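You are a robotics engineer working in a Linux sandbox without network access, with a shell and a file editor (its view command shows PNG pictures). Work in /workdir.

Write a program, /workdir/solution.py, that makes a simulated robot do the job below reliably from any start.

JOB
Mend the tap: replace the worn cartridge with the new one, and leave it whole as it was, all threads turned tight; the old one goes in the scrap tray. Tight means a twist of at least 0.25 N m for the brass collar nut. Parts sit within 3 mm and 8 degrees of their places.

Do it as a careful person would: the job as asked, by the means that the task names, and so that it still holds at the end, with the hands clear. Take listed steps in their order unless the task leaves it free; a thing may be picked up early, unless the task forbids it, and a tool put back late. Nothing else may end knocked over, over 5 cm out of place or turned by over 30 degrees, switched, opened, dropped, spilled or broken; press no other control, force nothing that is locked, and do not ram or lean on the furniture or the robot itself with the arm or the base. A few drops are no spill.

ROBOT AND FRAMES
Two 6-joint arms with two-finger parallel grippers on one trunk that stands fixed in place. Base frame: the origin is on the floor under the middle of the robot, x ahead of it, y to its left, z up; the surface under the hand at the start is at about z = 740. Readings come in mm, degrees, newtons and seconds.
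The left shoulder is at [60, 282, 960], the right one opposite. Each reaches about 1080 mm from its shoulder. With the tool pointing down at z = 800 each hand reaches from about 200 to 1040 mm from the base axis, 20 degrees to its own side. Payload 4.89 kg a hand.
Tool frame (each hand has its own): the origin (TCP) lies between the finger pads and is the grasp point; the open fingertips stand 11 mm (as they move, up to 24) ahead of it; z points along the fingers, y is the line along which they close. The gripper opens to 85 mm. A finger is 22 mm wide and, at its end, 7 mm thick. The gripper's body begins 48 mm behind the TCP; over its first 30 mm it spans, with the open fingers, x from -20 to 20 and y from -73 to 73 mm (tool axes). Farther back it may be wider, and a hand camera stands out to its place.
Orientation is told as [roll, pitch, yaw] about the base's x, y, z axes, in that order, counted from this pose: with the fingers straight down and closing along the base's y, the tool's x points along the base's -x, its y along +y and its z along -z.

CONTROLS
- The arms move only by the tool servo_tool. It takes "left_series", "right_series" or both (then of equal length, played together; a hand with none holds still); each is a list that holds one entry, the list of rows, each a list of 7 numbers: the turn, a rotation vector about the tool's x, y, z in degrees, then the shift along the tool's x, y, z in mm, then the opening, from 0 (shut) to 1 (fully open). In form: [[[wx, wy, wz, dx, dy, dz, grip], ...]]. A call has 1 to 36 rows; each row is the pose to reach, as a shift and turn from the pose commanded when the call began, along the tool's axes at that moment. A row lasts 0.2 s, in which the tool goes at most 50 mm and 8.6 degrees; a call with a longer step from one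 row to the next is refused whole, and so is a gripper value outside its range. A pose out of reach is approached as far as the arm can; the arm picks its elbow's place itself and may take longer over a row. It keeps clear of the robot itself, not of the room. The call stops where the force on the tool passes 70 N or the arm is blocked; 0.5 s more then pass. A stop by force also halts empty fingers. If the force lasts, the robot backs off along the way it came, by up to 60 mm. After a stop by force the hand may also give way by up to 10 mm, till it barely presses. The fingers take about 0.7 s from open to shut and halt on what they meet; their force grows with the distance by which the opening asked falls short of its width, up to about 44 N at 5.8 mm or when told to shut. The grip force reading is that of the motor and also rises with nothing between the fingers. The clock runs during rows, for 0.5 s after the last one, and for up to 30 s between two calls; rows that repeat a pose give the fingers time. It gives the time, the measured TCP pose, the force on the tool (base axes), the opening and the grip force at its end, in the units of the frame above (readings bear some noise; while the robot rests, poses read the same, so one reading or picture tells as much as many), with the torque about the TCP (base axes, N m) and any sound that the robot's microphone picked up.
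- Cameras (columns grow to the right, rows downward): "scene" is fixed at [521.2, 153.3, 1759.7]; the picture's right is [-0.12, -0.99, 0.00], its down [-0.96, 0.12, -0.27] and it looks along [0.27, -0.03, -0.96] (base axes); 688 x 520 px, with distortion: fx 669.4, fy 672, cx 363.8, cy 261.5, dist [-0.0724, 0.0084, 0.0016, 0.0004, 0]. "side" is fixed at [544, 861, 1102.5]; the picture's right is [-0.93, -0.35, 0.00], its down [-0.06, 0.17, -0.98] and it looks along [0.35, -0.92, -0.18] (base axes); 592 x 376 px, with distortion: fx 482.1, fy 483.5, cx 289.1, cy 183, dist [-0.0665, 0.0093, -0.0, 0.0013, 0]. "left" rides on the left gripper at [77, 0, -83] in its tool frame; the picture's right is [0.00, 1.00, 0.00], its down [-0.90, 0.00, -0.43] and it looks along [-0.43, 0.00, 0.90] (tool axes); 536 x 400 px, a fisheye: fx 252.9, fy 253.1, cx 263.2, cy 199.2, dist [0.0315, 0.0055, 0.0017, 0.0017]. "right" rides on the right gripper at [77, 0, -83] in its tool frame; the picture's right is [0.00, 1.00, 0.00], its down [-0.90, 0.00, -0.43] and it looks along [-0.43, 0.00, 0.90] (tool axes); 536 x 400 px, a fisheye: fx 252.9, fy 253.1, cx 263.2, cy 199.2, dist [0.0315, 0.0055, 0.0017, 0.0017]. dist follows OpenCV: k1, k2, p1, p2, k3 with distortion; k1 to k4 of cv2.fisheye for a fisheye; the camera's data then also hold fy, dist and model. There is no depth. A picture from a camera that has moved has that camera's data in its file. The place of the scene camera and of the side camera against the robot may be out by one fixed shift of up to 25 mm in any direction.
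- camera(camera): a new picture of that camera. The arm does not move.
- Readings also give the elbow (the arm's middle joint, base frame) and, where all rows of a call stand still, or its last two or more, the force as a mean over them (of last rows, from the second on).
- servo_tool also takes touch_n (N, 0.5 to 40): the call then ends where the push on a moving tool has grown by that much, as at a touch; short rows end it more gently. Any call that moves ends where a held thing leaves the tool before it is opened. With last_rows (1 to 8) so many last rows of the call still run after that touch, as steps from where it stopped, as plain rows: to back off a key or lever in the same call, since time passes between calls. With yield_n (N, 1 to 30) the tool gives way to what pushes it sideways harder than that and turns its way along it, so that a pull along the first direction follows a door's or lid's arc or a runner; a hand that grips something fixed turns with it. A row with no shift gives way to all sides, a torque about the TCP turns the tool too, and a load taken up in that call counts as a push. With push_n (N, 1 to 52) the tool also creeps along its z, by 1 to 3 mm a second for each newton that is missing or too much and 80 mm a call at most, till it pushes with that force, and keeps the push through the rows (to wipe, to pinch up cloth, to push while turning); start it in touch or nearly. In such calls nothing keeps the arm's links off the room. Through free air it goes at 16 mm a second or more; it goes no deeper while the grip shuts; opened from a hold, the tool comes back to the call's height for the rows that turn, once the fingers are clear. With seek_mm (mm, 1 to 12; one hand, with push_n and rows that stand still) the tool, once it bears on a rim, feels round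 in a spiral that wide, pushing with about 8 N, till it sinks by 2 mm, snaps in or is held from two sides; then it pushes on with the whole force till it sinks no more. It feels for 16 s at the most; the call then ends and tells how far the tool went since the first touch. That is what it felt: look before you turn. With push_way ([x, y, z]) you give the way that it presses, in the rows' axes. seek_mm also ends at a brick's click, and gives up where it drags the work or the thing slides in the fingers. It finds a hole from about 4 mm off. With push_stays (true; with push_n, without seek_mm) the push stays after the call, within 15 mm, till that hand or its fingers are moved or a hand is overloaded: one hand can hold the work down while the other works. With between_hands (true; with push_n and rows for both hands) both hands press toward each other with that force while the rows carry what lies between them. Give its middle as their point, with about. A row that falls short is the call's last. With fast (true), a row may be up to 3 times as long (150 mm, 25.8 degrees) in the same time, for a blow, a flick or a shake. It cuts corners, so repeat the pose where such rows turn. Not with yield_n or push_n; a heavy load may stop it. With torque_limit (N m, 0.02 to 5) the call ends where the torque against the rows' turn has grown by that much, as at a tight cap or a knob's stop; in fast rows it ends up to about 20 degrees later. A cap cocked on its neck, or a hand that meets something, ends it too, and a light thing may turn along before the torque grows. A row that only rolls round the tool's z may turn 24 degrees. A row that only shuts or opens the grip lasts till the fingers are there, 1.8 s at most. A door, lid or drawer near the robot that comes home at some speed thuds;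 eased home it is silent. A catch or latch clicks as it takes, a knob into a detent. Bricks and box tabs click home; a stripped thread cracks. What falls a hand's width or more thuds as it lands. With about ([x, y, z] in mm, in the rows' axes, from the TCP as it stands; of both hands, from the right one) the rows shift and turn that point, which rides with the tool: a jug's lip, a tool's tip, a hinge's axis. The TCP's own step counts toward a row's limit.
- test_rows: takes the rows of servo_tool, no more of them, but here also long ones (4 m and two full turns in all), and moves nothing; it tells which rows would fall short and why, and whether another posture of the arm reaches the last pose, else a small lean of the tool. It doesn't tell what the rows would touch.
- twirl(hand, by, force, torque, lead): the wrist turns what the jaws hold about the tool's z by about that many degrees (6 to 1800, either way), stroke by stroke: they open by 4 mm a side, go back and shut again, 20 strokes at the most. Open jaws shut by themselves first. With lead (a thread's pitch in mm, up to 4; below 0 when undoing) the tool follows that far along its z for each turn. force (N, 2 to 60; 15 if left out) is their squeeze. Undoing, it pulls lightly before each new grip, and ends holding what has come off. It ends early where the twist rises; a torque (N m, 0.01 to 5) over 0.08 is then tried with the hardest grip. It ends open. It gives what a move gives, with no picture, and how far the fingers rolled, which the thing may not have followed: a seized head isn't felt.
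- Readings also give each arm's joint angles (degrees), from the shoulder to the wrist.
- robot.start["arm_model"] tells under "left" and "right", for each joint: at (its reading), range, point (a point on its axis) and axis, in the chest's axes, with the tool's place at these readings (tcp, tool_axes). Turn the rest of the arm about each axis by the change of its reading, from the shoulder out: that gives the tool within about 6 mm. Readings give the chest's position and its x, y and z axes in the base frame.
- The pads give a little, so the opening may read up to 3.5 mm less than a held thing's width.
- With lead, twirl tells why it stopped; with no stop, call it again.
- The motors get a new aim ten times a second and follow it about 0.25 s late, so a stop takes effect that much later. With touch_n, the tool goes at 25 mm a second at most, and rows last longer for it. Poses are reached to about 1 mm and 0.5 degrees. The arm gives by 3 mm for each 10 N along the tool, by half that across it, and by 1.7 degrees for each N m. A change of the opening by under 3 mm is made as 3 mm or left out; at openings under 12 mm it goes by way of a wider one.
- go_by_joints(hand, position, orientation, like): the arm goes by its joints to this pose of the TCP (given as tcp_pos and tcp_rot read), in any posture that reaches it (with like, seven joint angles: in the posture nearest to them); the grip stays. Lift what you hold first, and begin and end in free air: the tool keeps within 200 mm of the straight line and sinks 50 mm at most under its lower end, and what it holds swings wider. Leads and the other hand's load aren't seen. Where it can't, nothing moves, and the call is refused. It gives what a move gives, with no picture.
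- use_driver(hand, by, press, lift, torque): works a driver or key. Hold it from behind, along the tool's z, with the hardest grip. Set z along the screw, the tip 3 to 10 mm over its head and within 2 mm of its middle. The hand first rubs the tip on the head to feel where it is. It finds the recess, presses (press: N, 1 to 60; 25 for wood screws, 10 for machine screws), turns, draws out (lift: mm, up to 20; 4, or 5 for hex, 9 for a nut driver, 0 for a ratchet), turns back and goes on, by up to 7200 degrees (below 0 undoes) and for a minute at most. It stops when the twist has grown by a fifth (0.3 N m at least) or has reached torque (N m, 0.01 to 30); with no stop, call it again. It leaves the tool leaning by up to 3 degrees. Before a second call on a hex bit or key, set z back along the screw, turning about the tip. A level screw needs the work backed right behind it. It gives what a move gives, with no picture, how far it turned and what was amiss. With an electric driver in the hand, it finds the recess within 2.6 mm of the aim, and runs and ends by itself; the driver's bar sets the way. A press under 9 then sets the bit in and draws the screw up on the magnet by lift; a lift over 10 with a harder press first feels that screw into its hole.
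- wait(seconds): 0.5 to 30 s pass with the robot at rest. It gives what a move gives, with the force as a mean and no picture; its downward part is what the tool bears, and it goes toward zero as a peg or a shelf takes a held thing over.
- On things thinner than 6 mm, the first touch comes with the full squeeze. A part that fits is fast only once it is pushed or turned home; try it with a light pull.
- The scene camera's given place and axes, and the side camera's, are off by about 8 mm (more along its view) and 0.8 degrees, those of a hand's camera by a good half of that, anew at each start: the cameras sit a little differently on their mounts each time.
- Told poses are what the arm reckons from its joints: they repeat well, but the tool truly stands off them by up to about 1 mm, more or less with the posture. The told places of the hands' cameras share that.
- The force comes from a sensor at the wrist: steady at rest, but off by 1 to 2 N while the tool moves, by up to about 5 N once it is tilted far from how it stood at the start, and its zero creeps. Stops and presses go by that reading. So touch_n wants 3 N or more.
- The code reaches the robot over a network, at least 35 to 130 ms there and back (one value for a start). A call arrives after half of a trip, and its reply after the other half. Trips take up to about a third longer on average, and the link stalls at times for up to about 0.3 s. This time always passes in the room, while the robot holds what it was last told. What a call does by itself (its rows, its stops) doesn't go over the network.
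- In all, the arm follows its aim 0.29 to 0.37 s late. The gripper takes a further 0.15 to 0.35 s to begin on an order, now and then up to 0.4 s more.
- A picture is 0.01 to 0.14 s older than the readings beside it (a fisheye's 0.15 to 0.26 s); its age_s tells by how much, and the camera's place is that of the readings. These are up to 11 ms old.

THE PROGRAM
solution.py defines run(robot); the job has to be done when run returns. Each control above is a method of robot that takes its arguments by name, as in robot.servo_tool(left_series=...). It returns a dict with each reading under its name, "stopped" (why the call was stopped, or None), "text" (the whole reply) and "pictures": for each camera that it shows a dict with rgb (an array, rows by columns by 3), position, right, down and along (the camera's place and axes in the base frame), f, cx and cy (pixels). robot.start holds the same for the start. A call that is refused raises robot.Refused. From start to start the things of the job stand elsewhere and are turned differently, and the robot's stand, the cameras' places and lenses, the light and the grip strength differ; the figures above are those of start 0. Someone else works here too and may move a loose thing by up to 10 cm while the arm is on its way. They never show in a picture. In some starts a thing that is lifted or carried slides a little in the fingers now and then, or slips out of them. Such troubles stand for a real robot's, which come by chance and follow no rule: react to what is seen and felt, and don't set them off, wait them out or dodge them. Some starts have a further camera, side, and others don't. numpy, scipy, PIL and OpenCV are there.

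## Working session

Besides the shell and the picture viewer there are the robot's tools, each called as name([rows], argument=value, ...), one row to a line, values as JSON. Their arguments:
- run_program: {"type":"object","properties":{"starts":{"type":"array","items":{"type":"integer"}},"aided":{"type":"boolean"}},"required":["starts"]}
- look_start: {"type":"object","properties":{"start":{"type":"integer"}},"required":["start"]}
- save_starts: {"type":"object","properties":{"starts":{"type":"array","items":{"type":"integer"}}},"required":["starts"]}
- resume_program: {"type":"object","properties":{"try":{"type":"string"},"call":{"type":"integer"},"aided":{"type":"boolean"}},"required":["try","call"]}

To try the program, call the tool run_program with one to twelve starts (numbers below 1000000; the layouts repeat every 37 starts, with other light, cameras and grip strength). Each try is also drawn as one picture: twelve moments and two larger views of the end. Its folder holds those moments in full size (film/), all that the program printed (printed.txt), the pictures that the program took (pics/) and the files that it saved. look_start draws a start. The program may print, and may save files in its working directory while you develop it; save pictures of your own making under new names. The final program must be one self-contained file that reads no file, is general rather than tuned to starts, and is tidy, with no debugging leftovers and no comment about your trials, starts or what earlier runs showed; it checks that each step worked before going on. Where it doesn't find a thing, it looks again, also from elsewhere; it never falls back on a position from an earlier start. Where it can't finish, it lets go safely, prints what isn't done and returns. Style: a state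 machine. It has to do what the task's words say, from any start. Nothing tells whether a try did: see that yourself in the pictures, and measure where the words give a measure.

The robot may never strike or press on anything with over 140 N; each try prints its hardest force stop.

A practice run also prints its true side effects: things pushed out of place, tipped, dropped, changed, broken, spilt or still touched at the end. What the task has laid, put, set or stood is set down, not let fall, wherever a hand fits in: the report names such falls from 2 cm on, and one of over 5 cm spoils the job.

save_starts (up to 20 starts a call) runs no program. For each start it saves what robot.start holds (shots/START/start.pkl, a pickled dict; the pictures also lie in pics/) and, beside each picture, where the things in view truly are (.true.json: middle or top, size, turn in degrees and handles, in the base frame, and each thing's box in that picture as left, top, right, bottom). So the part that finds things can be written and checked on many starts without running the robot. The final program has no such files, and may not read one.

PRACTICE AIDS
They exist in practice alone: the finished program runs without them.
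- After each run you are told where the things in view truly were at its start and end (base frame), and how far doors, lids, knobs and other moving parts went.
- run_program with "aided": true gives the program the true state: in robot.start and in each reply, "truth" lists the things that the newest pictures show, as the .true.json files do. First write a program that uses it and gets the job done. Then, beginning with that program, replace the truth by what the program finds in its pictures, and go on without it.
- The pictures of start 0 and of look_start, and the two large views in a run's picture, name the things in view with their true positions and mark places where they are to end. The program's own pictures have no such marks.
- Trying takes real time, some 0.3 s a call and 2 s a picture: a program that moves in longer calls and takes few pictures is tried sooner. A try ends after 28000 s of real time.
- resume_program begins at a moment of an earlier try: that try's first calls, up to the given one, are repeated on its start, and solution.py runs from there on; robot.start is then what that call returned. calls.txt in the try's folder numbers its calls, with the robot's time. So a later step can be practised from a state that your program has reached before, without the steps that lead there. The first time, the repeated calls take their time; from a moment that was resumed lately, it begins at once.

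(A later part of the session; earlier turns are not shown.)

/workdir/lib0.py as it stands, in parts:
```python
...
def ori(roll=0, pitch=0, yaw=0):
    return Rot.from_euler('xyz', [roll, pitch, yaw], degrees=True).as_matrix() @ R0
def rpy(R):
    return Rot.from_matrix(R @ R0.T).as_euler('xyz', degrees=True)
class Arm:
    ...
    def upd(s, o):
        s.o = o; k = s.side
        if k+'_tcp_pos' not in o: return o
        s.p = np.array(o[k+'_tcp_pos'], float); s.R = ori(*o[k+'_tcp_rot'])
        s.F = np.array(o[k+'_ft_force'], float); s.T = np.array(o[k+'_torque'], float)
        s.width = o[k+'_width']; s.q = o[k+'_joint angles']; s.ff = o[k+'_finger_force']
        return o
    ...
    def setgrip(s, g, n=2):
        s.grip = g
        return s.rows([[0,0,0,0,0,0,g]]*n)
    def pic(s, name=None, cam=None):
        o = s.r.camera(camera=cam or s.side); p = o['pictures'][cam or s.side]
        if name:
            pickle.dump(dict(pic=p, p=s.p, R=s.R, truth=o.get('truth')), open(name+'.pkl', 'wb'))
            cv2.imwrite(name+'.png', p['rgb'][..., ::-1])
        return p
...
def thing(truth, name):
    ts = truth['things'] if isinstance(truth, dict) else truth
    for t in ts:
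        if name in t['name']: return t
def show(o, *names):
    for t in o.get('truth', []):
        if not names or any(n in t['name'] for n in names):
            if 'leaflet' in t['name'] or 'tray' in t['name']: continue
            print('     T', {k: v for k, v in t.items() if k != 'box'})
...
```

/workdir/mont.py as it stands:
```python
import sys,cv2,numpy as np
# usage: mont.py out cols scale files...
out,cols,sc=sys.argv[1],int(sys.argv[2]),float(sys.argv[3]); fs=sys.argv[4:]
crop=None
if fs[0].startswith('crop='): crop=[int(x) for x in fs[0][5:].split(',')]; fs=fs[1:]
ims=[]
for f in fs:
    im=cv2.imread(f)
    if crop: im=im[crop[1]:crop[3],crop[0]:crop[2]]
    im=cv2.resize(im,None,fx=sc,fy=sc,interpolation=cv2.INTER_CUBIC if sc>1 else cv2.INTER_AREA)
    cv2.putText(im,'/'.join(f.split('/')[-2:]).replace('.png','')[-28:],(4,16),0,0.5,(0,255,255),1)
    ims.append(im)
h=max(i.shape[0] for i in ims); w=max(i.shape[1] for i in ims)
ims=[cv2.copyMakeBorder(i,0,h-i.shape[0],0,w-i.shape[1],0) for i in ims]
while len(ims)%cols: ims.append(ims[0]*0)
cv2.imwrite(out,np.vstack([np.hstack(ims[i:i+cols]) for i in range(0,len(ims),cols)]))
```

run_program(starts=[0], aided=true)

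```text
start 0: the program ran to its end; ended at 234 s after 82 calls; force stops 0; side effects: none; picture: runs/008_start0/film.png
truly, at the start (base frame, mm): new cartridge middle [776.0, 62.0, 775.0], turned 113.0 degrees; chrome dome cover middle [840.0, 199.0, 844.0], turned -83.0 degrees; chrome tap lever middle [808.0, 195.0, 875.0], turned -83.0 degrees; scrap tray inside top [860.0, -129.0, 744.0], turned -95.0 degrees
truly, at the end (base frame, mm): new cartridge middle [776.0, 62.0, 775.0], turned 113.0 degrees; red stop ring middle [852.0, 380.0, 744.0], turned -83.0 degrees; brass collar nut middle [780.0, 490.0, 748.0], turned 97.0 degrees; chrome dome cover middle [780.0, 380.0, 756.0], turned -83.0 degrees; chrome tap lever middle [668.0, 376.0, 754.0], turned -84.0 degrees; worn cartridge middle [699.0, 489.0, 775.0], turned -84.0 degrees; scrap tray inside top [860.0, -129.0, 744.0], turned -95.0 degrees; tap leaflet middle [1091.0, 214.0, 873.0], turned -96.0 degrees; scrap tray middle [860.0, -129.0, 751.0], turned -95.0 degrees
ked; the commanded pose now lies on the row's line, as far along as the tool got 
     [('stopped', "stopped in row 6 (left hand): the force on the tool changed by as much as was asked; the commanded pose now lies on the row's line, as far along as the tool got"), ('time', 198.7), ("left joints allow a turn about the tool's z of", [160.0, -180.0]), ('stopped in row 6 (left hand)', "the force on the tool changed by as much as was asked; the commanded pose now lies on the row's line, as far along as the tool got")] []
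grip cart t=208.2 left p [840.3 199.3 867.9] rpy [-0.1  0.1  7. ] F [0.4 0.6 1. ] T [0.01 0.22 0.02] w 24.9 ff 44.2 q7 13.3 stop: None 
pull t=209.5 left p [840.3 199.3 867.9] rpy [-0.1  0.1  7. ] F [ 0.4 -0.2 -2.7] T [ 0.14  0.05 -0.03] w 24.9 ff 44.0 q7 13.3 stop: None 
pull t=210.8 left p [840.3 199.3 867.9] rpy [-0.1  0.1  7. ] F [ 0.1 -0.3 -8.7] T [0.   0.03 0.02] w 24.9 ff 43.3 q7 13.3 stop: None 
pull t=212.0 left p [840.4 199.4 868.8] rpy [-0.1  0.2  7. ] F [ -0.2   0.2 -10.8] T [-0.06  0.07  0.02] w 24.9 ff 43.7 q7 13.3 stop: None 
pull t=213.3 left p [840.4 199.6 870.8] rpy [-0.1  0.1  7. ] F [  0.3  -0.3 -10.4] T [0.02 0.09 0.02] w 24.9 ff 43.9 q7 13.3 stop: None 
pull t=214.6 left p [840.4 199.4 872.3] rpy [-0.1  0.1  7. ] F [  0.3   0.1 -10.7] T [-0.05  0.12  0.01] w 24.9 ff 43.5 q7 13.2 stop: None 
pull t=215.8 left p [840.6 199.6 874. ] rpy [-0.1  0.1  7. ] F [  0.3   0.1 -11.2] T [-0.04  0.12 -0.02] w 24.9 ff 43.0 q7 13.2 stop: None 
 t=217.0 left p [839.4 198.9 923.4] rpy [-0.1  0.1  7. ] F [ 0.2  0.  -0.6] T [-0.01  0.03  0.02] w 24.9 ff 43.4 q7 13.3 stop: None 
     T {'name': 'worn cartridge', 'centre': [837.0, 198.0, 896.0], 'size': [35.0, 38.0, 70.0], 'yaw': -84.0, 'tilt': 0, 'foot_top_z': [861.0, 931.0]}
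down t=223.1 left p [700.7 489.9 802.1] rpy [-0.3  0.   7. ] F [ 0.5 -0.4  1. ] T [0.01 0.09 0.02] w 24.9 ff 44.0 q7 -11.3 stop: stopped in row 7 (left hand): the force on the tool changed by as much as was asked; the commanded pose now lies on the row's line, as far along as the tool got 
     [('stopped', "stopped in row 7 (left hand): the force on the tool changed by as much as was asked; the commanded pose now lies on the row's line, as far along as the tool got"), ('time', 223.1), ("left joints allow a turn about the tool's z of", [160.0, -180.0]), ('stopped in row 7 (left hand)', "the force on the tool changed by as much as was asked; the commanded pose now lies on the row's line, as far along as the tool got")] []
```

```bash
cd /workdir; R=$(ls -d runs/*|tail -1); head -c 3300 $R/printed.txt | cut -c1-200; python3 mont.py tmp/a.png 3 2 crop=150,100,380,360 $R/a[0-8].png; tail -3 $R/calls.txt
```

```text
grip lever t=8.3 left p [840.4 199.5 885.8] rpy [-0.2 -0.3  7.1] F [ 3.9 -3.6  0.4] T [ 0.07 -0.02  0.01] w 44.1 ff 43.2 q7 13.3 stop: None 
pulled t=10.6 left p [839.6 201.  901.5] rpy [-0.1 -0.2  7.1] F [-0.1 -0.5 -1.3] T [ 0.06 -0.03 -0.01] w 44.1 ff 43.4 q7 13.3 stop: None 
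down t=17.5 left p [699.7 379.6 765.2] rpy [-0.2 -0.1  7. ] F [ 0.2  0.  -0.2] T [-0.01 -0.01  0.  ] w 44.1 ff 43.7 q7 -1.5 stop: stopped in row 6 (left hand): the force on the tool changed by as much
     [('stopped', "stopped in row 6 (left hand): the force on the tool changed by as much as was asked; the commanded pose now lies on the row's line, as far along as the tool got"), ('time', 17.5), (
grip dome t=27.1 left p [840.3 199.3 852.5] rpy [ 0.1 -0.1  7.1] F [ 4.  -0.8  0.4] T [ 0.02  0.02 -0.01] w 53.9 ff 43.1 q7 13.3 stop: None 
pulled t=29.3 left p [839.9 199.5 868.7] rpy [0.  0.  7.1] F [ 0.1 -0.5 -0.4] T [ 0.06  0.01 -0.01] w 53.9 ff 43.4 q7 13.3 stop: None 
down t=38.0 left p [780.6 380.3 764.6] rpy [0.1 0.  7. ] F [-0.4 -0.6  0.9] T [0.06 0.02 0.02] w 53.9 ff 43.0 q7 -0.5 stop: stopped in row 7 (left hand): the force on the tool changed by as much as wa
     [('stopped', "stopped in row 7 (left hand): the force on the tool changed by as much as was asked; the commanded pose now lies on the row's line, as far along as the tool got"), ('time', 38.0), (
grip ring t=48.4 left p [839.8 198.6 869.5] rpy [0.3 0.3 7. ] F [-0.5  2.   0.1] T [ 0.04 -0.03  0.01] w 33.6 ff 43.2 q7 13.4 stop: None 
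pulled t=50.6 left p [839.8 198.5 885. ] rpy [0.2 0.3 7. ] F [ 0.   0.2 -0.5] T [-0.03  0.03 -0.01] w 33.6 ff 43.6 q7 13.4 stop: None 
down t=57.0 left p [860.  380.  772.1] rpy [-0.3  0.   7. ] F [0.1 0.7 0.5] T [-0.1   0.02  0.  ] w 0.0 ff 35.8 q7 0.1 stop: stopped in row 4 (left hand): the force on the tool changed by as much as w
     [('stopped', "stopped in row 4 (left hand): the force on the tool changed by as much as was asked; the commanded pose now lies on the row's line, as far along as the tool got"), ('time', 57.0), (
grip nut t=66.6 left p [839.6 199.4 852.2] rpy [-0.2 -0.3  7. ] F [ 0.9 -0.9  0.6] T [ 0.27  0.08 -0.03] w 48.4 ff 43.4 q7 13.3 stop: None 
twirl t=137.1 left p [839.8 199.3 855.5] rpy [-1.000e-01 -2.000e-01  1.471e+02] F [ 0.2  0.  -0.1] T [-0.01  0.05  0.  ] w 71.6 ff 0.0 q7 153.5 stop: 
80 232.8 s camera
81 234.1 s servo_tool
82 234.2 s camera
```

View /workdir/tmp/a.png

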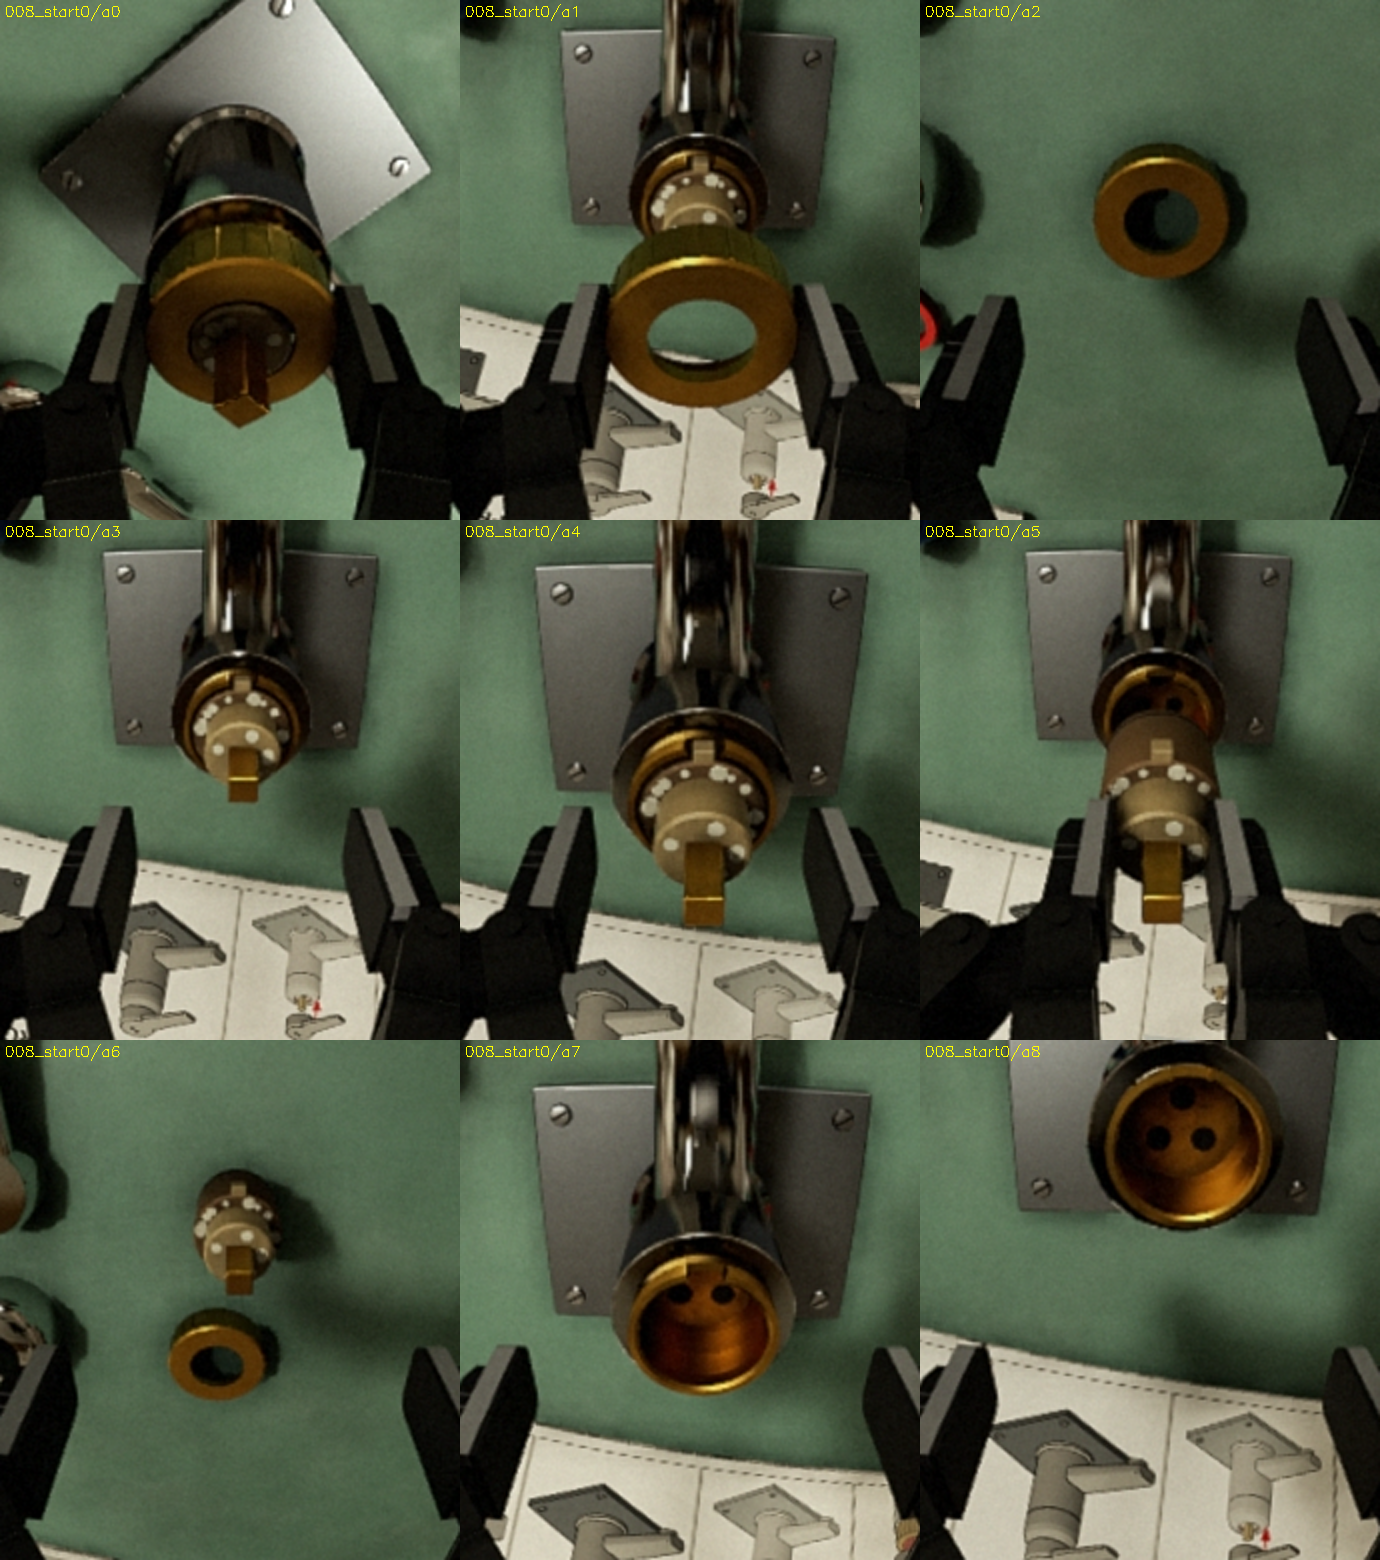

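```bash
cd /workdir; R=runs/008_start0; grep -A3 '^twirl' $R/printed.txt | cut -c1-260; sed -n 36,50p $R/calls.txt | tr '\n' ';'; python3 - <<'EOF'
import pickle
for s in (0,1,12,29):
    d=pickle.load(open(f'/workdir/shots/{s}/start.pkl','rb'))
    print(d['chest position'], d['arm_model']['left']['point'][0], {k:(d['pictures'][k]['f'],d['pictures'][k]['cx'],d['pictures'][k]['cy'],d['pictures'][k]['dist'][:2]) for k in d['pictures']})
    exec(open('/workdir/lib0.py').read())
    for h in ('left','right'):
        R=ori(*d[h+'_tcp_rot']); P=d['pictures'][h]
        print('   ',R.T@(P['position']-d[h+'_tcp_pos']), R.T@P['along'], R.T@P['right'])
EOF
```

```text
twirl t=137.1 left p [839.8 199.3 855.5] rpy [-1.000e-01 -2.000e-01  1.471e+02] F [ 0.2  0.  -0.1] T [-0.01  0.05  0.  ] w 71.6 ff 0.0 q7 153.5 stop: None 
     [('stopped', None), ('time', 137.1), ('fingers rolled', -860.0), ('strokes', 6)] []
     T {'name': 'brass collar nut', 'centre': [840.0, 199.0, 840.0], 'size': [48.0, 48.0, 17.0], 'yaw': 57.0, 'tilt': 0, 'foot_top_z': [832.0, 849.0]}
twirl t=187.5 left p [839.4 199.3 862.3] rpy [ 3.000e-01 -1.000e-01  1.471e+02] F [ 0.3 -0.1 -1.4] T [0.01 0.04 0.01] w 48.4 ff 43.4 q7 153.4 stop: it has come off its thread and is still held 
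     [('stopped', 'it has come off its thread and is still held'), ('time', 187.5), ('fingers rolled', -540.0), ('strokes', 4)] []
     T {'name': 'brass collar nut', 'centre': [839.0, 199.0, 846.0], 'size': [48.0, 48.0, 17.0], 'yaw': -123.0, 'tilt': 1, 'foot_top_z': [837.0, 855.0]}
 t=188.7 left p [839.6 199.3 915.4] rpy [ 3.000e-01 -1.000e-01  1.471e+02] F [ 0.4 -0.1 -1. ] T [0.   0.06 0.01] w 48.4 ff 43.5 q7 153.4 stop: None 
36 59.9 s servo_tool;37 61.2 s servo_tool;38 62.9 s servo_tool;39 64.3 s servo_tool;40 66.6 s servo_tool;41 137.1 s twirl;42 137.2 s camera;43 187.5 s twirl;44 187.5 s camera;45 187.6 s camera;46 188.7 s servo_tool;47 193.0 s servo_tool;48 193.1 s camera;49 193.1 s camera;50 195.4 s servo_tool;[-0.1, -0.1, 960.0] [60.0, 420.0, 0.0] {'scene': (669.4, 363.8, 261.5, array([-0.0724,  0.0084])), 'right': (252.9, 263.2, 199.2, array([0.0315, 0.0055])), 'left': (252.9, 263.2, 199.2, array([0.0315, 0.0055])), 'side': (482.1, 289.1, 183.0, array([-0.0665,  0.0093]))}
    [ 77.05536923  -0.35525111 -82.93535959] [-0.4307254  -0.00127525  0.90255228] [-1.00697979e-04  9.99999175e-01  1.34550412e-03]
    [ 78.3   0.2 -83.2] [-4.315e-01 -4.000e-04  9.021e-01] [-2.e-04  1.e+00  3.e-04]
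[-0.1, -0.1, 959.9] [60.0, 420.0, 0.0] {'scene': (590.1, 363.8, 261.5, array([-0.0724,  0.0084])), 'right': (252.9, 263.2, 199.2, array([0.0315, 0.0055])), 'left': (252.9, 263.2, 199.2, array([0.0315, 0.0055])), 'side': (469.6, 289.1, 183.0, array([-0.0665,  0.0093]))}
    [ 77.   -0.3 -82.4] [-4.311e-01 -8.000e-04  9.023e-01] [-6.e-04  1.e+00  6.e-04]
    [ 78.14584638   0.11871535 -83.16407037] [-4.30978040e-01  5.24343955e-04  9.02349635e-01] [-6.56063244e-04  1.00000254e+00 -9.46478064e-04]
[-0.1, -0.1, 960.1] [60.0, 420.0, 0.0] {'scene': (669.4, 363.8, 261.5, array([-0.0724,  0.0084])), 'right': (252.9, 263.2, 199.2, array([0.0315, 0.0055])), 'left': (252.9, 263.2, 199.2, array([0.0315, 0.0055])), 'side': (482.1, 289.1, 183.0, array([-0.0665,  0.0093]))}
    [ 76.6  -0.4 -81. ] [-0.4299  0.0015  0.9028] [ 0.0016  1.     -0.001 ]
    [ 78.    0.4 -83.2] [-0.4302  0.0017  0.9027] [ 0.001   1.     -0.0014]
[0.0, 0.2, 960.2] [60.0, 420.0, 0.0] {'scene': (669.4, 363.8, 261.5, array([-0.0724,  0.0084])), 'right': (252.9, 263.2, 199.2, array([0.0315, 0.0055])), 'left': (252.9, 263.2, 199.2, array([0.0315, 0.0055])), 'side': (482.1, 289.1, 183.0, array([-0.0665,  0.0093]))}
    [ 77.49935836  -0.43526249 -82.6       ] [-4.30500915e-01 -1.48634768e-04  9.02600000e-01] [9.45329584e-04 9.99999873e-01 7.00000000e-04]
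    [ 78.    0.3 -83.5] [-4.311e-01 -4.000e-04  9.023e-01] [2.e-04 1.e+00 5.e-04]
```

```bash
cd /workdir; cat > lib1.py <<'EOF'
class Arm2(Arm):
    def __init__(s, *a):
        super().__init__(*a); s.cp = s.p.copy(); s.cR = s.R.copy()
    def rows(s, rows, **kw):
        o = super().rows(rows, **kw)
        if o['stopped'] or 'push_n' in kw or 'yield_n' in kw:
            s.cp = s.p.copy(); s.cR = s.R.copy()
        else:
            r = np.array(rows[-1], float)
            s.cp = s.cp + s.cR @ r[3:6]; s.cR = s.cR @ Rot.from_rotvec(r[:3], degrees=True).as_matrix()
        return o
    def move(s, p=None, R=None, grip=None, step=40.0, turn=8.0, hold=0, **kw):
        p = s.cp if p is None else np.array(p, float); R = s.cR if R is None else R
        if grip is not None: s.grip = grip
        while True:
            d = s.cR.T @ (p - s.cp); w = Rot.from_matrix(s.cR.T @ R).as_rotvec(degrees=True)
            n = max(1, math.ceil(np.linalg.norm(d)/step), math.ceil(np.linalg.norm(w)/turn))
            m = min(n, 36-hold)
            rows = [[*(w*i/n), *(d*i/n), s.grip] for i in range(1, m+1)]
            if m == n: rows += [rows[-1]]*hold
            o = s.rows(rows, **kw)
            if m == n or o['stopped']: return o
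    def log(s, tag=''):
        np.set_printoptions(suppress=True)
        ex = {k: v for k, v in s.o.items() if not k.startswith(('left','right','chest','text','truth','pictures','stopped','time'))}
        print(tag, 't=%.1f' % s.o['time'], 'p', s.p.round(1), 'e', (s.p-s.cp).round(1), 'rpy', rpy(s.R).round(1), 'F', np.round(s.o.get(s.side+'_mean force', s.F),1), 'T', s.T.round(2), 'w', s.width, 'ff', s.ff, (s.o.get('stopped') or '')[:110], ex or '')
EOF
cat > exp7.py <<'EOF'
def run(robot):
    t0=time.time()
    L = Arm2(robot, 'left', robot.start); R=ori(0,0,-1)
    tx,ty=731,117
    L.move([700,350,950],R); L.log()
    L.move(hold=1); L.log('hold')
    L.move([800,300,900]); L.log()
    L.move(hold=1); L.log('hold')
    L.move([800,300,800],hold=2); L.log()
    for i in range(4):
        L.move(L.cp+[0.3,0,0],hold=1); L.log('+.3')
    L.move([800,300,920]); L.move([tx,ty,920],grip=.75); L.log()
    for dy in (0,2,-2):
        L.move([tx,ty+dy,886],hold=1); L.log('pre'); L.setgrip(0,3); L.log('grip'); L.setgrip(.75,1)
    L.move([tx,ty+2,886],hold=1); L.grip=0; L.rows([[0]*7]*4,yield_n=2); L.log('yield'); L.rows([[0]*7]*2); L.log()
    L.setgrip(.75,1); L.log('open')
    L.move([tx,ty,930],R)
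    L.rows([[0,0,-22*i,0,0,-0.1*i,.75] for i in range(1,6)]); L.log('roll')
    o=robot.test_rows(left_series=[[[0,0,0,0,0,-20,1],[0,0,0,0,600,0,1],[0,0,0,0,-600,0,1]]]); print({k:v for k,v in o.items() if k!='truth'})
    L.upd(robot.go_by_joints(hand='left',position=[700,350,950],orientation=[0,0,0])); L.log('gbj')
    print('real',time.time()-t0)
EOF
cat lib0.py lib1.py exp7.py > solution.py; python3 mont.py tmp/a.png 4 0.7 shots/{14,34,19,33}/pics/000_left.png shots/{14,34,19,33}/pics/000_right.png; python3 mont.py tmp/b.png 5 0.5 shots/{12..36}/pics/000_scene.png
```

```text
(no output)
```

run_program(starts=[3], aided=true)

```text
start 3: the program ran to its end; ended at 41 s after 28 calls; force stops 0; side effects: none; picture: runs/009_start3/film.png
truly, at the start (base frame, mm): new cartridge middle [531.0, 27.0, 775.0], turned -154.0 degrees; chrome dome cover middle [731.0, 117.0, 844.0], turned -91.0 degrees; chrome tap lever middle [699.0, 117.0, 875.0], turned -91.0 degrees; scrap tray inside top [755.0, -215.0, 744.0], turned -98.0 degrees; scrap tray middle [755.0, -215.0, 751.0], turned -98.0 degrees
truly, at the end (base frame, mm): new cartridge middle [531.0, 27.0, 775.0], turned -154.0 degrees; chrome dome cover middle [731.0, 117.0, 844.0], turned -91.0 degrees; chrome tap lever middle [699.0, 117.0, 875.0], turned -91.0 degrees; scrap tray inside top [755.0, -215.0, 744.0], turned -98.0 degrees; scrap tray middle [755.0, -215.0, 751.0], turned -98.0 degrees; tap leaflet middle [961.0, 100.0, 873.0], turned -91.0 degrees; tape measure middle [1057.0, 531.0, 773.0], turned -106.0 degrees
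[0.2 0.2 0.3] T [-0.04  0.04  0.  ] w 85.1 ff 0.0  
+.3 t=9.9 p [800.2 299.8 799.5] e [-0.1 -0.2 -0.5] rpy [-0.2  0.  -1. ] F [0.4 0.3 0.5] T [-0.06  0.06 -0.01] w 85.1 ff 0.0  
+.3 t=11.0 p [800.2 299.8 799.5] e [-0.4 -0.2 -0.5] rpy [-0.2  0.  -1. ] F [ 0.3 -0.2  0.6] T [ 0.02  0.04 -0.01] w 85.1 ff 0.1  
+.3 t=12.1 p [801.5 299.8 799.6] e [ 0.6 -0.2 -0.4] rpy [-0.2  0.  -1. ] F [0.2 0.2 0.6] T [-0.02  0.04  0.01] w 85.1 ff 0.1  
+.3 t=13.1 p [801.5 299.8 799.7] e [ 0.3 -0.2 -0.3] rpy [-0.2  0.  -1. ] F [0.4 0.  0.4] T [0.   0.06 0.  ] w 85.1 ff 0.1  
 t=16.2 p [730.8 116.5 919.8] e [-0.2 -0.5 -0.2] rpy [ 0.   0.  -0.9] F [0.2 0.2 0.2] T [-0.04  0.03 -0.01] w 64.4 ff 0.0  
pre t=17.3 p [731.1 117.  885.9] e [ 0.1  0.  -0.1] rpy [-0.2  0.  -1. ] F [0.2 0.8 0.4] T [-0.12  0.03  0.  ] w 64.4 ff 0.1  
grip t=19.2 p [731.1 116.5 886.2] e [ 0.1 -0.5  0.2] rpy [-0.3  0.  -1. ] F [ 0.3 -1.8  0.3] T [-0.04  0.07  0.01] w 44.0 ff 45.3  
pre t=21.5 p [731.5 119.  886.1] e [0.5 0.  0.1] rpy [ 0.   0.  -0.9] F [-0.4  0.2  0.3] T [-0.04 -0.06  0.  ] w 64.1 ff 0.0  
grip t=23.4 p [731.5 116.4 886.9] e [ 0.5 -2.6  0.9] rpy [-0.3 -0.1 -1. ] F [ 1.8 -5.2  1.1] T [-0.16  0.13  0.04] w 44.0 ff 45.4  
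pre t=26.1 p [731.3 115.4 886.1] e [0.3 0.4 0.1] rpy [-0.3 -0.1 -1. ] F [0.2 0.  0.4] T [-0.01  0.02 -0.01] w 64.1 ff 0.0  
grip t=28.0 p [731.3 116.4 886.1] e [0.3 1.4 0.1] rpy [ 0.  -0.1 -0.9] F [-0.2  2.1  1.2] T [ 0.02  0.02 -0.01] w 44.0 ff 45.0  
yield t=32.4 p [731.5 116.6 886.8] e [0. 0. 0.] rpy [-0.3 -0.1 -1. ] F [ 0.4 -2.6  2.4] T [0.04 0.04 0.  ] w 44.0 ff 45.8  
 t=33.5 p [731.5 116.6 886.8] e [0. 0. 0.] rpy [-0.3 -0.1 -1. ] F [ 0.2 -0.8  2.9] T [0.02 0.04 0.  ] w 44.0 ff 45.5  
open t=35.0 p [731.5 116.6 886.8] e [0. 0. 0.] rpy [-0.3 -0.1 -1. ] F [ 0.2 -0.4  0.8] T [0.03 0.   0.  ] w 64.1 ff 0.2  
roll t=37.7 p [731.7 117.4 930. ] e [ 0.7  0.4 -0.5] rpy [  0.1  -0.2 109.2] F [ 0.5 -0.1  0.5] T [ 0.    0.07 -0.01] w 64.1 ff 0.1  
{'stopped': None, 'text': 'left hand would fall short: row 3 (row 3: joint 3 at its end (1 is at the shoulder); short by 391.0 mm and 0.0 degrees; no clear posture reaches the last pose from here)', 'left hand would fall short': 'row 3 (row 3: joint 3 at its end (1 is at the shoulder); short by 391.0 mm and 0.0 degrees; no clear posture reaches the last pose from here)', 'pictures': {}}
gbj t=41.1 p [699.8 350.3 950.2] e [-31.2 233.3  19.7] rpy [ 0.  -0.3  0.1] F [ 0.  -0.5  0.1] T [ 0.08 -0.01  0.  ] w 64.1 ff 0.0  
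real 29.090346336364746
```

```bash
cd /workdir; R=$(ls -d runs/*|tail -1); head -c 1600 $R/printed.txt
```

```text
 t=1.9 p [700.  349.9 950.1] e [ 0.  -0.1  0.1] rpy [-0.2  0.1 -1. ] F [-0.2 -0.1  0.8] T [ 0.   -0.04  0.  ] w 85.1 ff 0.1  
hold t=3.0 p [699.9 350.  949.7] e [-0.1  0.  -0.3] rpy [-0.2  0.  -1. ] F [0.4 0.  0.4] T [-0.03  0.04 -0.01] w 85.1 ff 0.1  
 t=5.3 p [800.  300.  899.8] e [ 0.   0.  -0.2] rpy [-0.2  0.  -1. ] F [0.  0.4 0.1] T [-0.07  0.    0.  ] w 85.1 ff 0.0  
hold t=6.3 p [800.1 300.  899.9] e [ 0.1  0.  -0.1] rpy [-0.2  0.  -1. ] F [-0.1  0.2 -0. ] T [-0.08  0.02  0.01] w 85.1 ff 0.1  
 t=8.8 p [800.1 299.8 799.4] e [ 0.1 -0.2 -0.6] rpy [-0.2  0.  -1. ] F [0.2 0.2 0.3] T [-0.04  0.04  0.  ] w 85.1 ff 0.0  
+.3 t=9.9 p [800.2 299.8 799.5] e [-0.1 -0.2 -0.5] rpy [-0.2  0.  -1. ] F [0.4 0.3 0.5] T [-0.06  0.06 -0.01] w 85.1 ff 0.0  
+.3 t=11.0 p [800.2 299.8 799.5] e [-0.4 -0.2 -0.5] rpy [-0.2  0.  -1. ] F [ 0.3 -0.2  0.6] T [ 0.02  0.04 -0.01] w 85.1 ff 0.1  
+.3 t=12.1 p [801.5 299.8 799.6] e [ 0.6 -0.2 -0.4] rpy [-0.2  0.  -1. ] F [0.2 0.2 0.6] T [-0.02  0.04  0.01] w 85.1 ff 0.1  
+.3 t=13.1 p [801.5 299.8 799.7] e [ 0.3 -0.2 -0.3] rpy [-0.2  0.  -1. ] F [0.4 0.  0.4] T [0.   0.06 0.  ] w 85.1 ff 0.1  
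 t=16.2 p [730.8 116.5 919.8] e [-0.2 -0.5 -0.2] rpy [ 0.   0.  -0.9] F [0.2 0.2 0.2] T [-0.04  0.03 -0.01] w 64.4 ff 0.0  
pre t=17.3 p [731.1 117.  885.9] e [ 0.1  0.  -0.1] rpy [-0.2  0.  -1. ] F [0.2 0.8 0.4] T [-0.12  0.03  0.  ] w 64.4 ff 0.1  
grip t=19.2 p [731.1 116.5 886.2] e [ 0.1 -0.5  0.2] rpy [-0.3  0.  -1. ] F [ 0.3 -1.8  0.3] T [-0.04  0.07  0.01] w 44.0 ff 45.3  
pre t=21.5 p [731.5 119.  886.1] e [0.5 0.  0.1] rpy [ 0.   0.  -0.9] F [-0.4  0.
```

View /workdir/tmp/a.png

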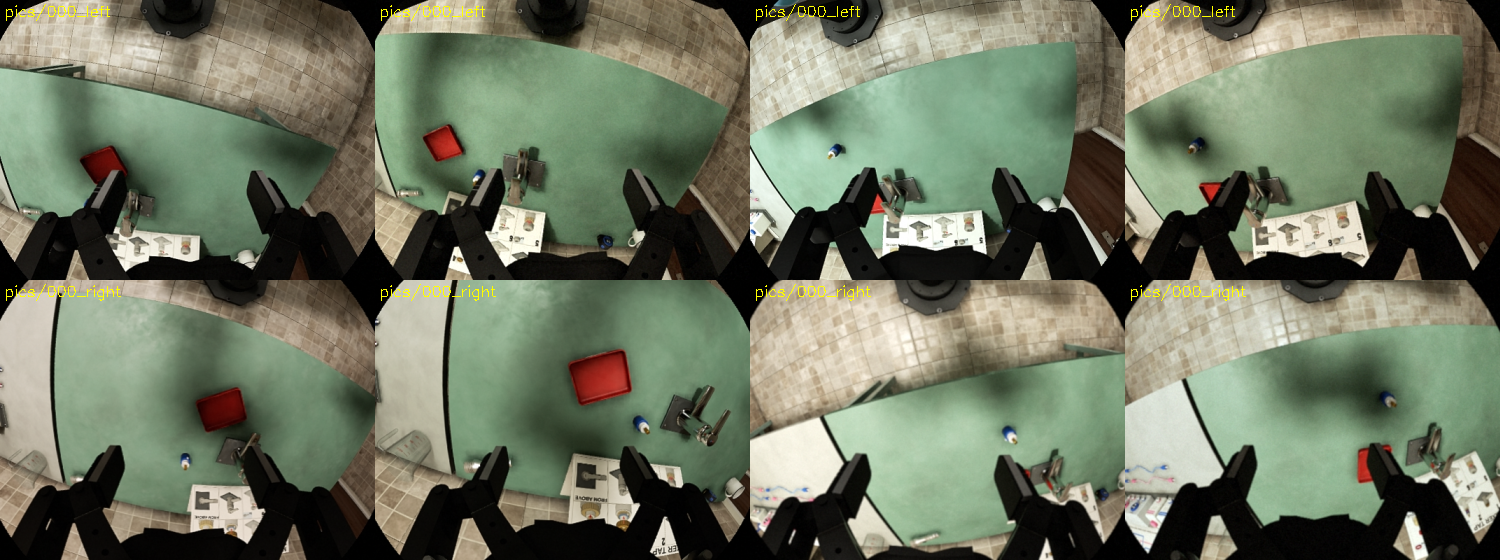

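View /workdir/tmp/b.png

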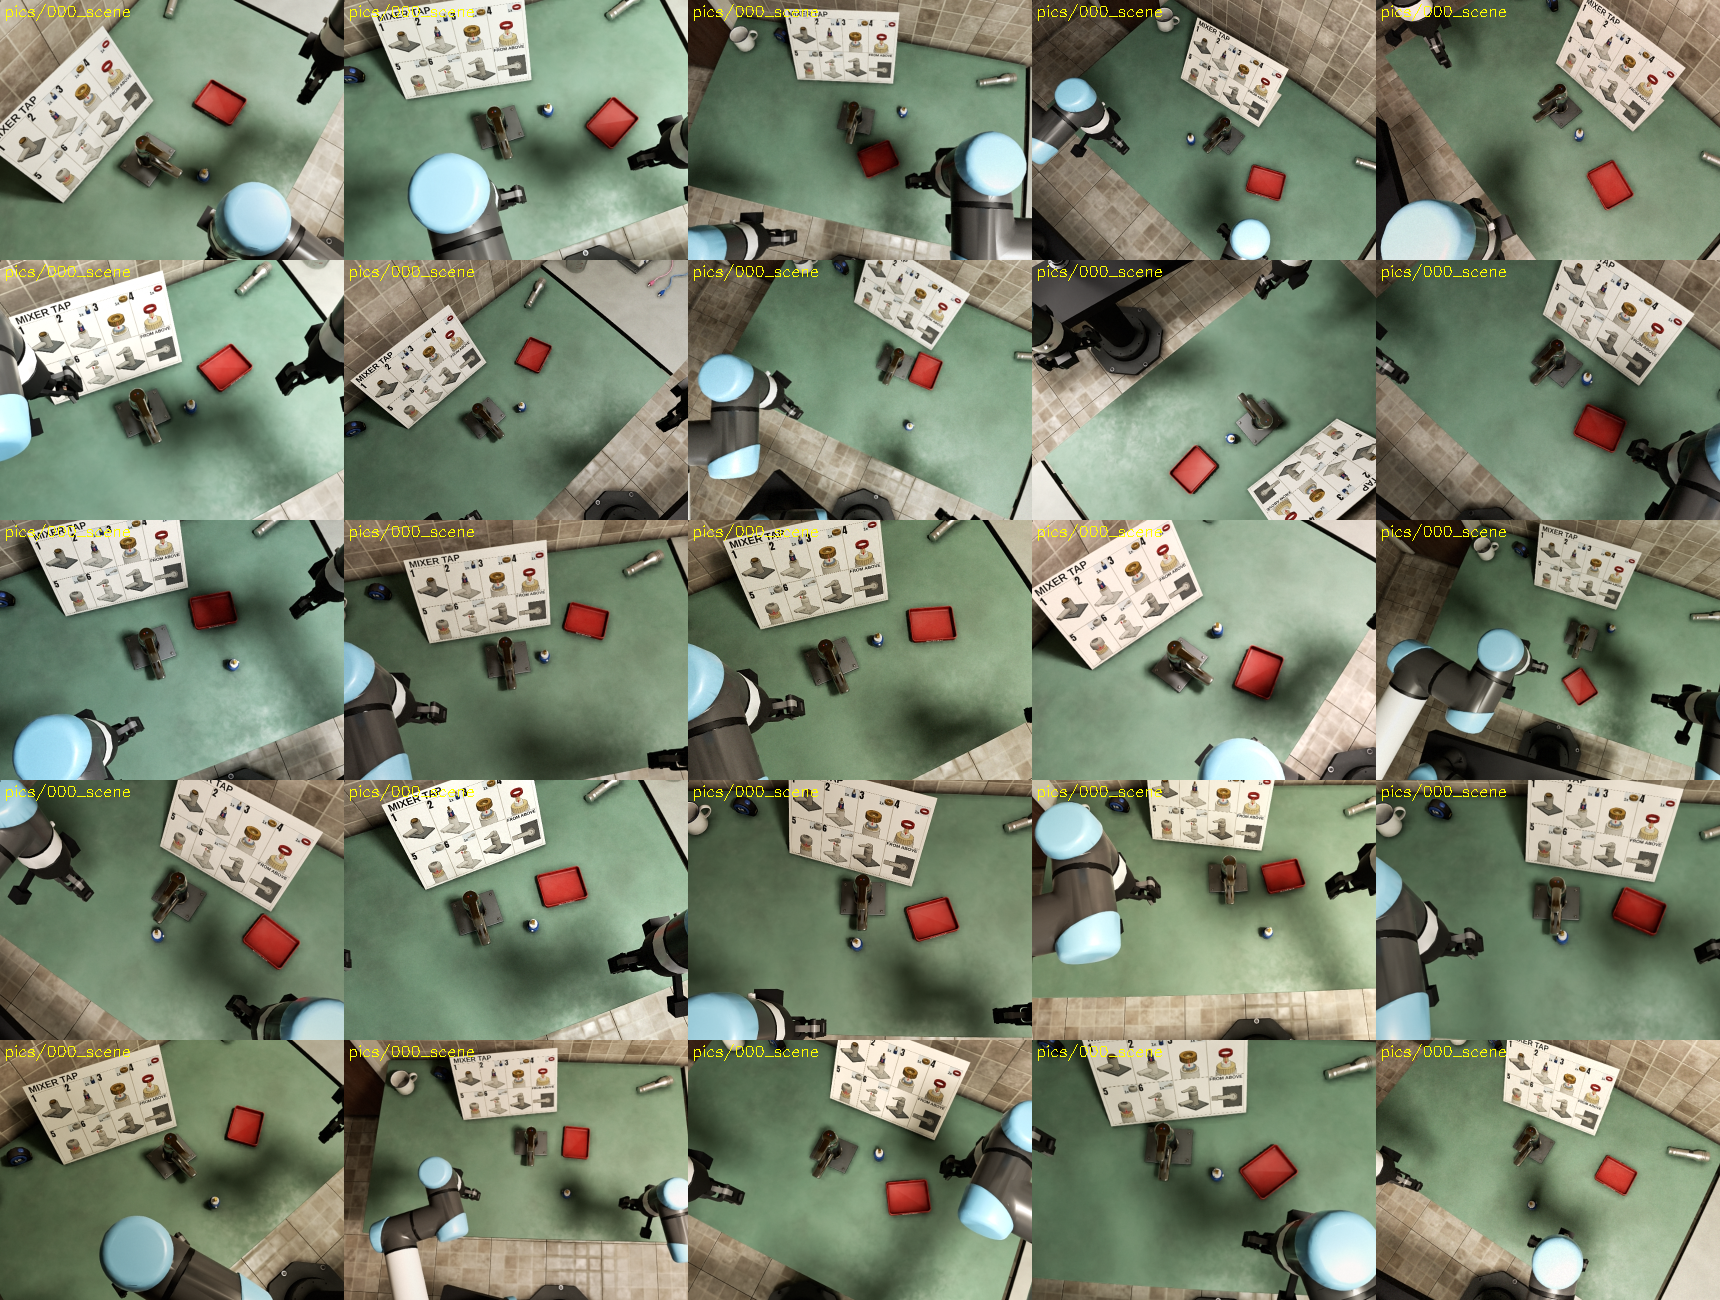

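```bash
cd /workdir; cat > exp8.py <<'EOF'
def run(robot):
    t0=time.time()
    L = Arm2(robot, 'left', robot.start); Y=-1; R=ori(0,0,Y)
    Rr = Arm2(robot, 'right', robot.start); Rr.move([380,-480,1080]); Rr.log('park')
    tx,ty=731,116.5
    def tr(*n): show(robot.camera(camera='left'),*n)
    def top(g,z,name,dx=0):
        L.move([tx+dx,ty,z+35],R); L.setgrip(g/85,1); L.move([tx+dx,ty,z+27],R); L.move([tx+dx,ty,z+15],R,touch_n=5,step=1); L.log('top '+name); L.move([tx+dx,ty,z+40],R)
    def take(z,g,name):
        L.move([L.cp[0],L.cp[1],915],R); L.move([tx,ty,915],R,grip=g)
        top(*{'lever':(20,884),'dome':(30,860),'ring':(28,853),'nut':(34,845),'worn':(0,876)}[name],name)
        L.setgrip(g,1); L.move([tx,ty,z],R,hold=1); L.setgrip(0,1); L.log('grip '+name)
    def pull(z=915):
        L.rows([[0,0,0,0,0,-2*i,0] for i in range(1,9)]); L.log('pulled')
        L.move([tx,ty,z]); L.move([tx,ty,z],R)
    def lay(x,y,z,g,name):
        L.move([x,y,L.cp[2]],R); L.move([x,y,z+8],R); L.move([x,y,z-8],R,touch_n=4,step=2); L.log('down')
        L.setgrip(g,1); L.move([x,y,870],R); L.move([x+77,y,870],R,grip=1,hold=2); L.pic('lay_'+name); 
    def fetch(x,y,z,g,RR=R,zz=915):
        L.move([L.cp[0],L.cp[1],915]); L.move([x,y,915],RR,grip=g); L.move([x,y,z],RR,hold=1); L.setgrip(0,1); L.log('fetch'); L.move([x,y,zz]); L.move([tx,ty,zz],R); L.log('over')
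    def probe(name,z0,z1,offs,f=6):
        for dx,dy,a in offs:
            RR=ori(0,0,Y+a)
            L.move([tx+dx,ty+dy,z0],RR,hold=1); L.log(f'  pre'); L.move([tx+dx,ty+dy,z1],RR,touch_n=f,step=2.5); L.log(f'probe {name} {dx} {dy} {a}')
            if (dx,dy,a)!=offs[-1]: L.move([L.cp[0],L.cp[1],z0],step=10)
    def push(fs):
        for f in fs:
            L.rows([[0,0,0,0,0,0,L.grip]]*4,push_n=f); L.log('push %d'%f)
    L.move([tx,ty,930],R,grip=.75)
    take(886,.75,'lever'); pull(); lay(620,290,765,.75,'lever')
    L.move([620,290,915]); L.move([tx,ty,915],ori(0,0,Y+90),grip=.9); L.move([tx,ty,852],hold=1); L.setgrip(0,2); L.log('cross'); tx=L.p[0]; L.setgrip(.9,1); L.move([tx,ty,915])
    take(852,.9,'dome'); pull(); lay(720,290,765,.85,'dome')
    take(868.5,.65,'ring'); pull(); lay(720,400,764,.65,'ring')
    take(852,.8,'nut')
    for a in (1,1,1,2,5,10):
        L.rows([[0,0,-a,0,0,0,0]]*2); L.log('break')
    for i in range(3):
        o=L.upd(robot.twirl(hand='left',by=-1800,force=40,lead=-1.5)); L.cp=L.p.copy(); L.cR=L.R.copy(); L.log('twirl')
        if L.width<50: break
    L.grip=0; L.move([tx,ty,915]); L.move([tx,ty,915],R); lay(620,400,764,.85,'nut')
    take(882,.4,'worn'); pull(930); L.pic('h_worn'); lay(620,500,816,.4,'worn')
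    L.move([620,500,900]); L.move([531+77,27,870],R,grip=1,hold=2); L.pic('lay_new'); 
    c=thing(robot.camera(camera='left')['truth'],'new'); print(c)
    a=math.radians(c['yaw']-90); cx,cy=c['centre'][0]-1.5*math.cos(a),c['centre'][1]-1.5*math.sin(a)
    fetch(cx,cy,816,.4,ori(0,0,c['yaw']+90),930); L.pic('h_new'); tr('new')
    probe('cart',925,878,[(3,0,0),(2,0,0),(1,0,0),(0,0,15),(0,0,8),(0,0,4),(0,0,0)],f=8)
    push([10,20,35]); tr('new'); L.setgrip(.4,1); L.log('open'); top(0,876,'new'); tr('new')
    fetch(620,400,764,.8); L.pic('h_nut'); probe('nut',905,850,[(3,0,0),(2,0,0),(1,0,0),(0,0,0)]); tr('nut')
    for i in range(4):
        o=L.upd(robot.twirl(hand='left',by=1800,force=30,lead=1.5,torque=0.6)); L.cp=L.p.copy(); L.cR=L.R.copy(); L.log('twirl'); tr('nut')
        if o['stopped']: break
    L.grip=.85; L.move([tx,ty,900]); L.move([tx,ty,900],R); top(34,845,'nut')
    fetch(720,400,763.5,.65); L.pic('h_ring'); probe('ring',905,864,[(3,0,0),(2,0,0),(1,0,0),(0,0,0)]); L.setgrip(.6,1); top(28,853,'ring'); tr('ring')
    fetch(720,290,764,.9); L.pic('h_dome'); probe('dome',905,848,[(3,0,0),(2,0,0),(1,0,0),(0,0,0)]); push([10,20,35]); L.setgrip(.9,1); top(30,860,'dome'); tr('dome')
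    fetch(620,290,765,.75); L.pic('h_lever'); probe('lever',908,882,[(3,0,0),(2,0,0),(1,0,0),(0,0,12),(0,0,6),(0,0,0)]); push([10,20,35]); L.setgrip(.75,1); top(20,884,'lever'); tr('lever')
    L.move([tx,ty,960])
    print('real',time.time()-t0)
EOF
cat lib0.py lib1.py exp8.py > solution.py
```

```text
(no output)
```

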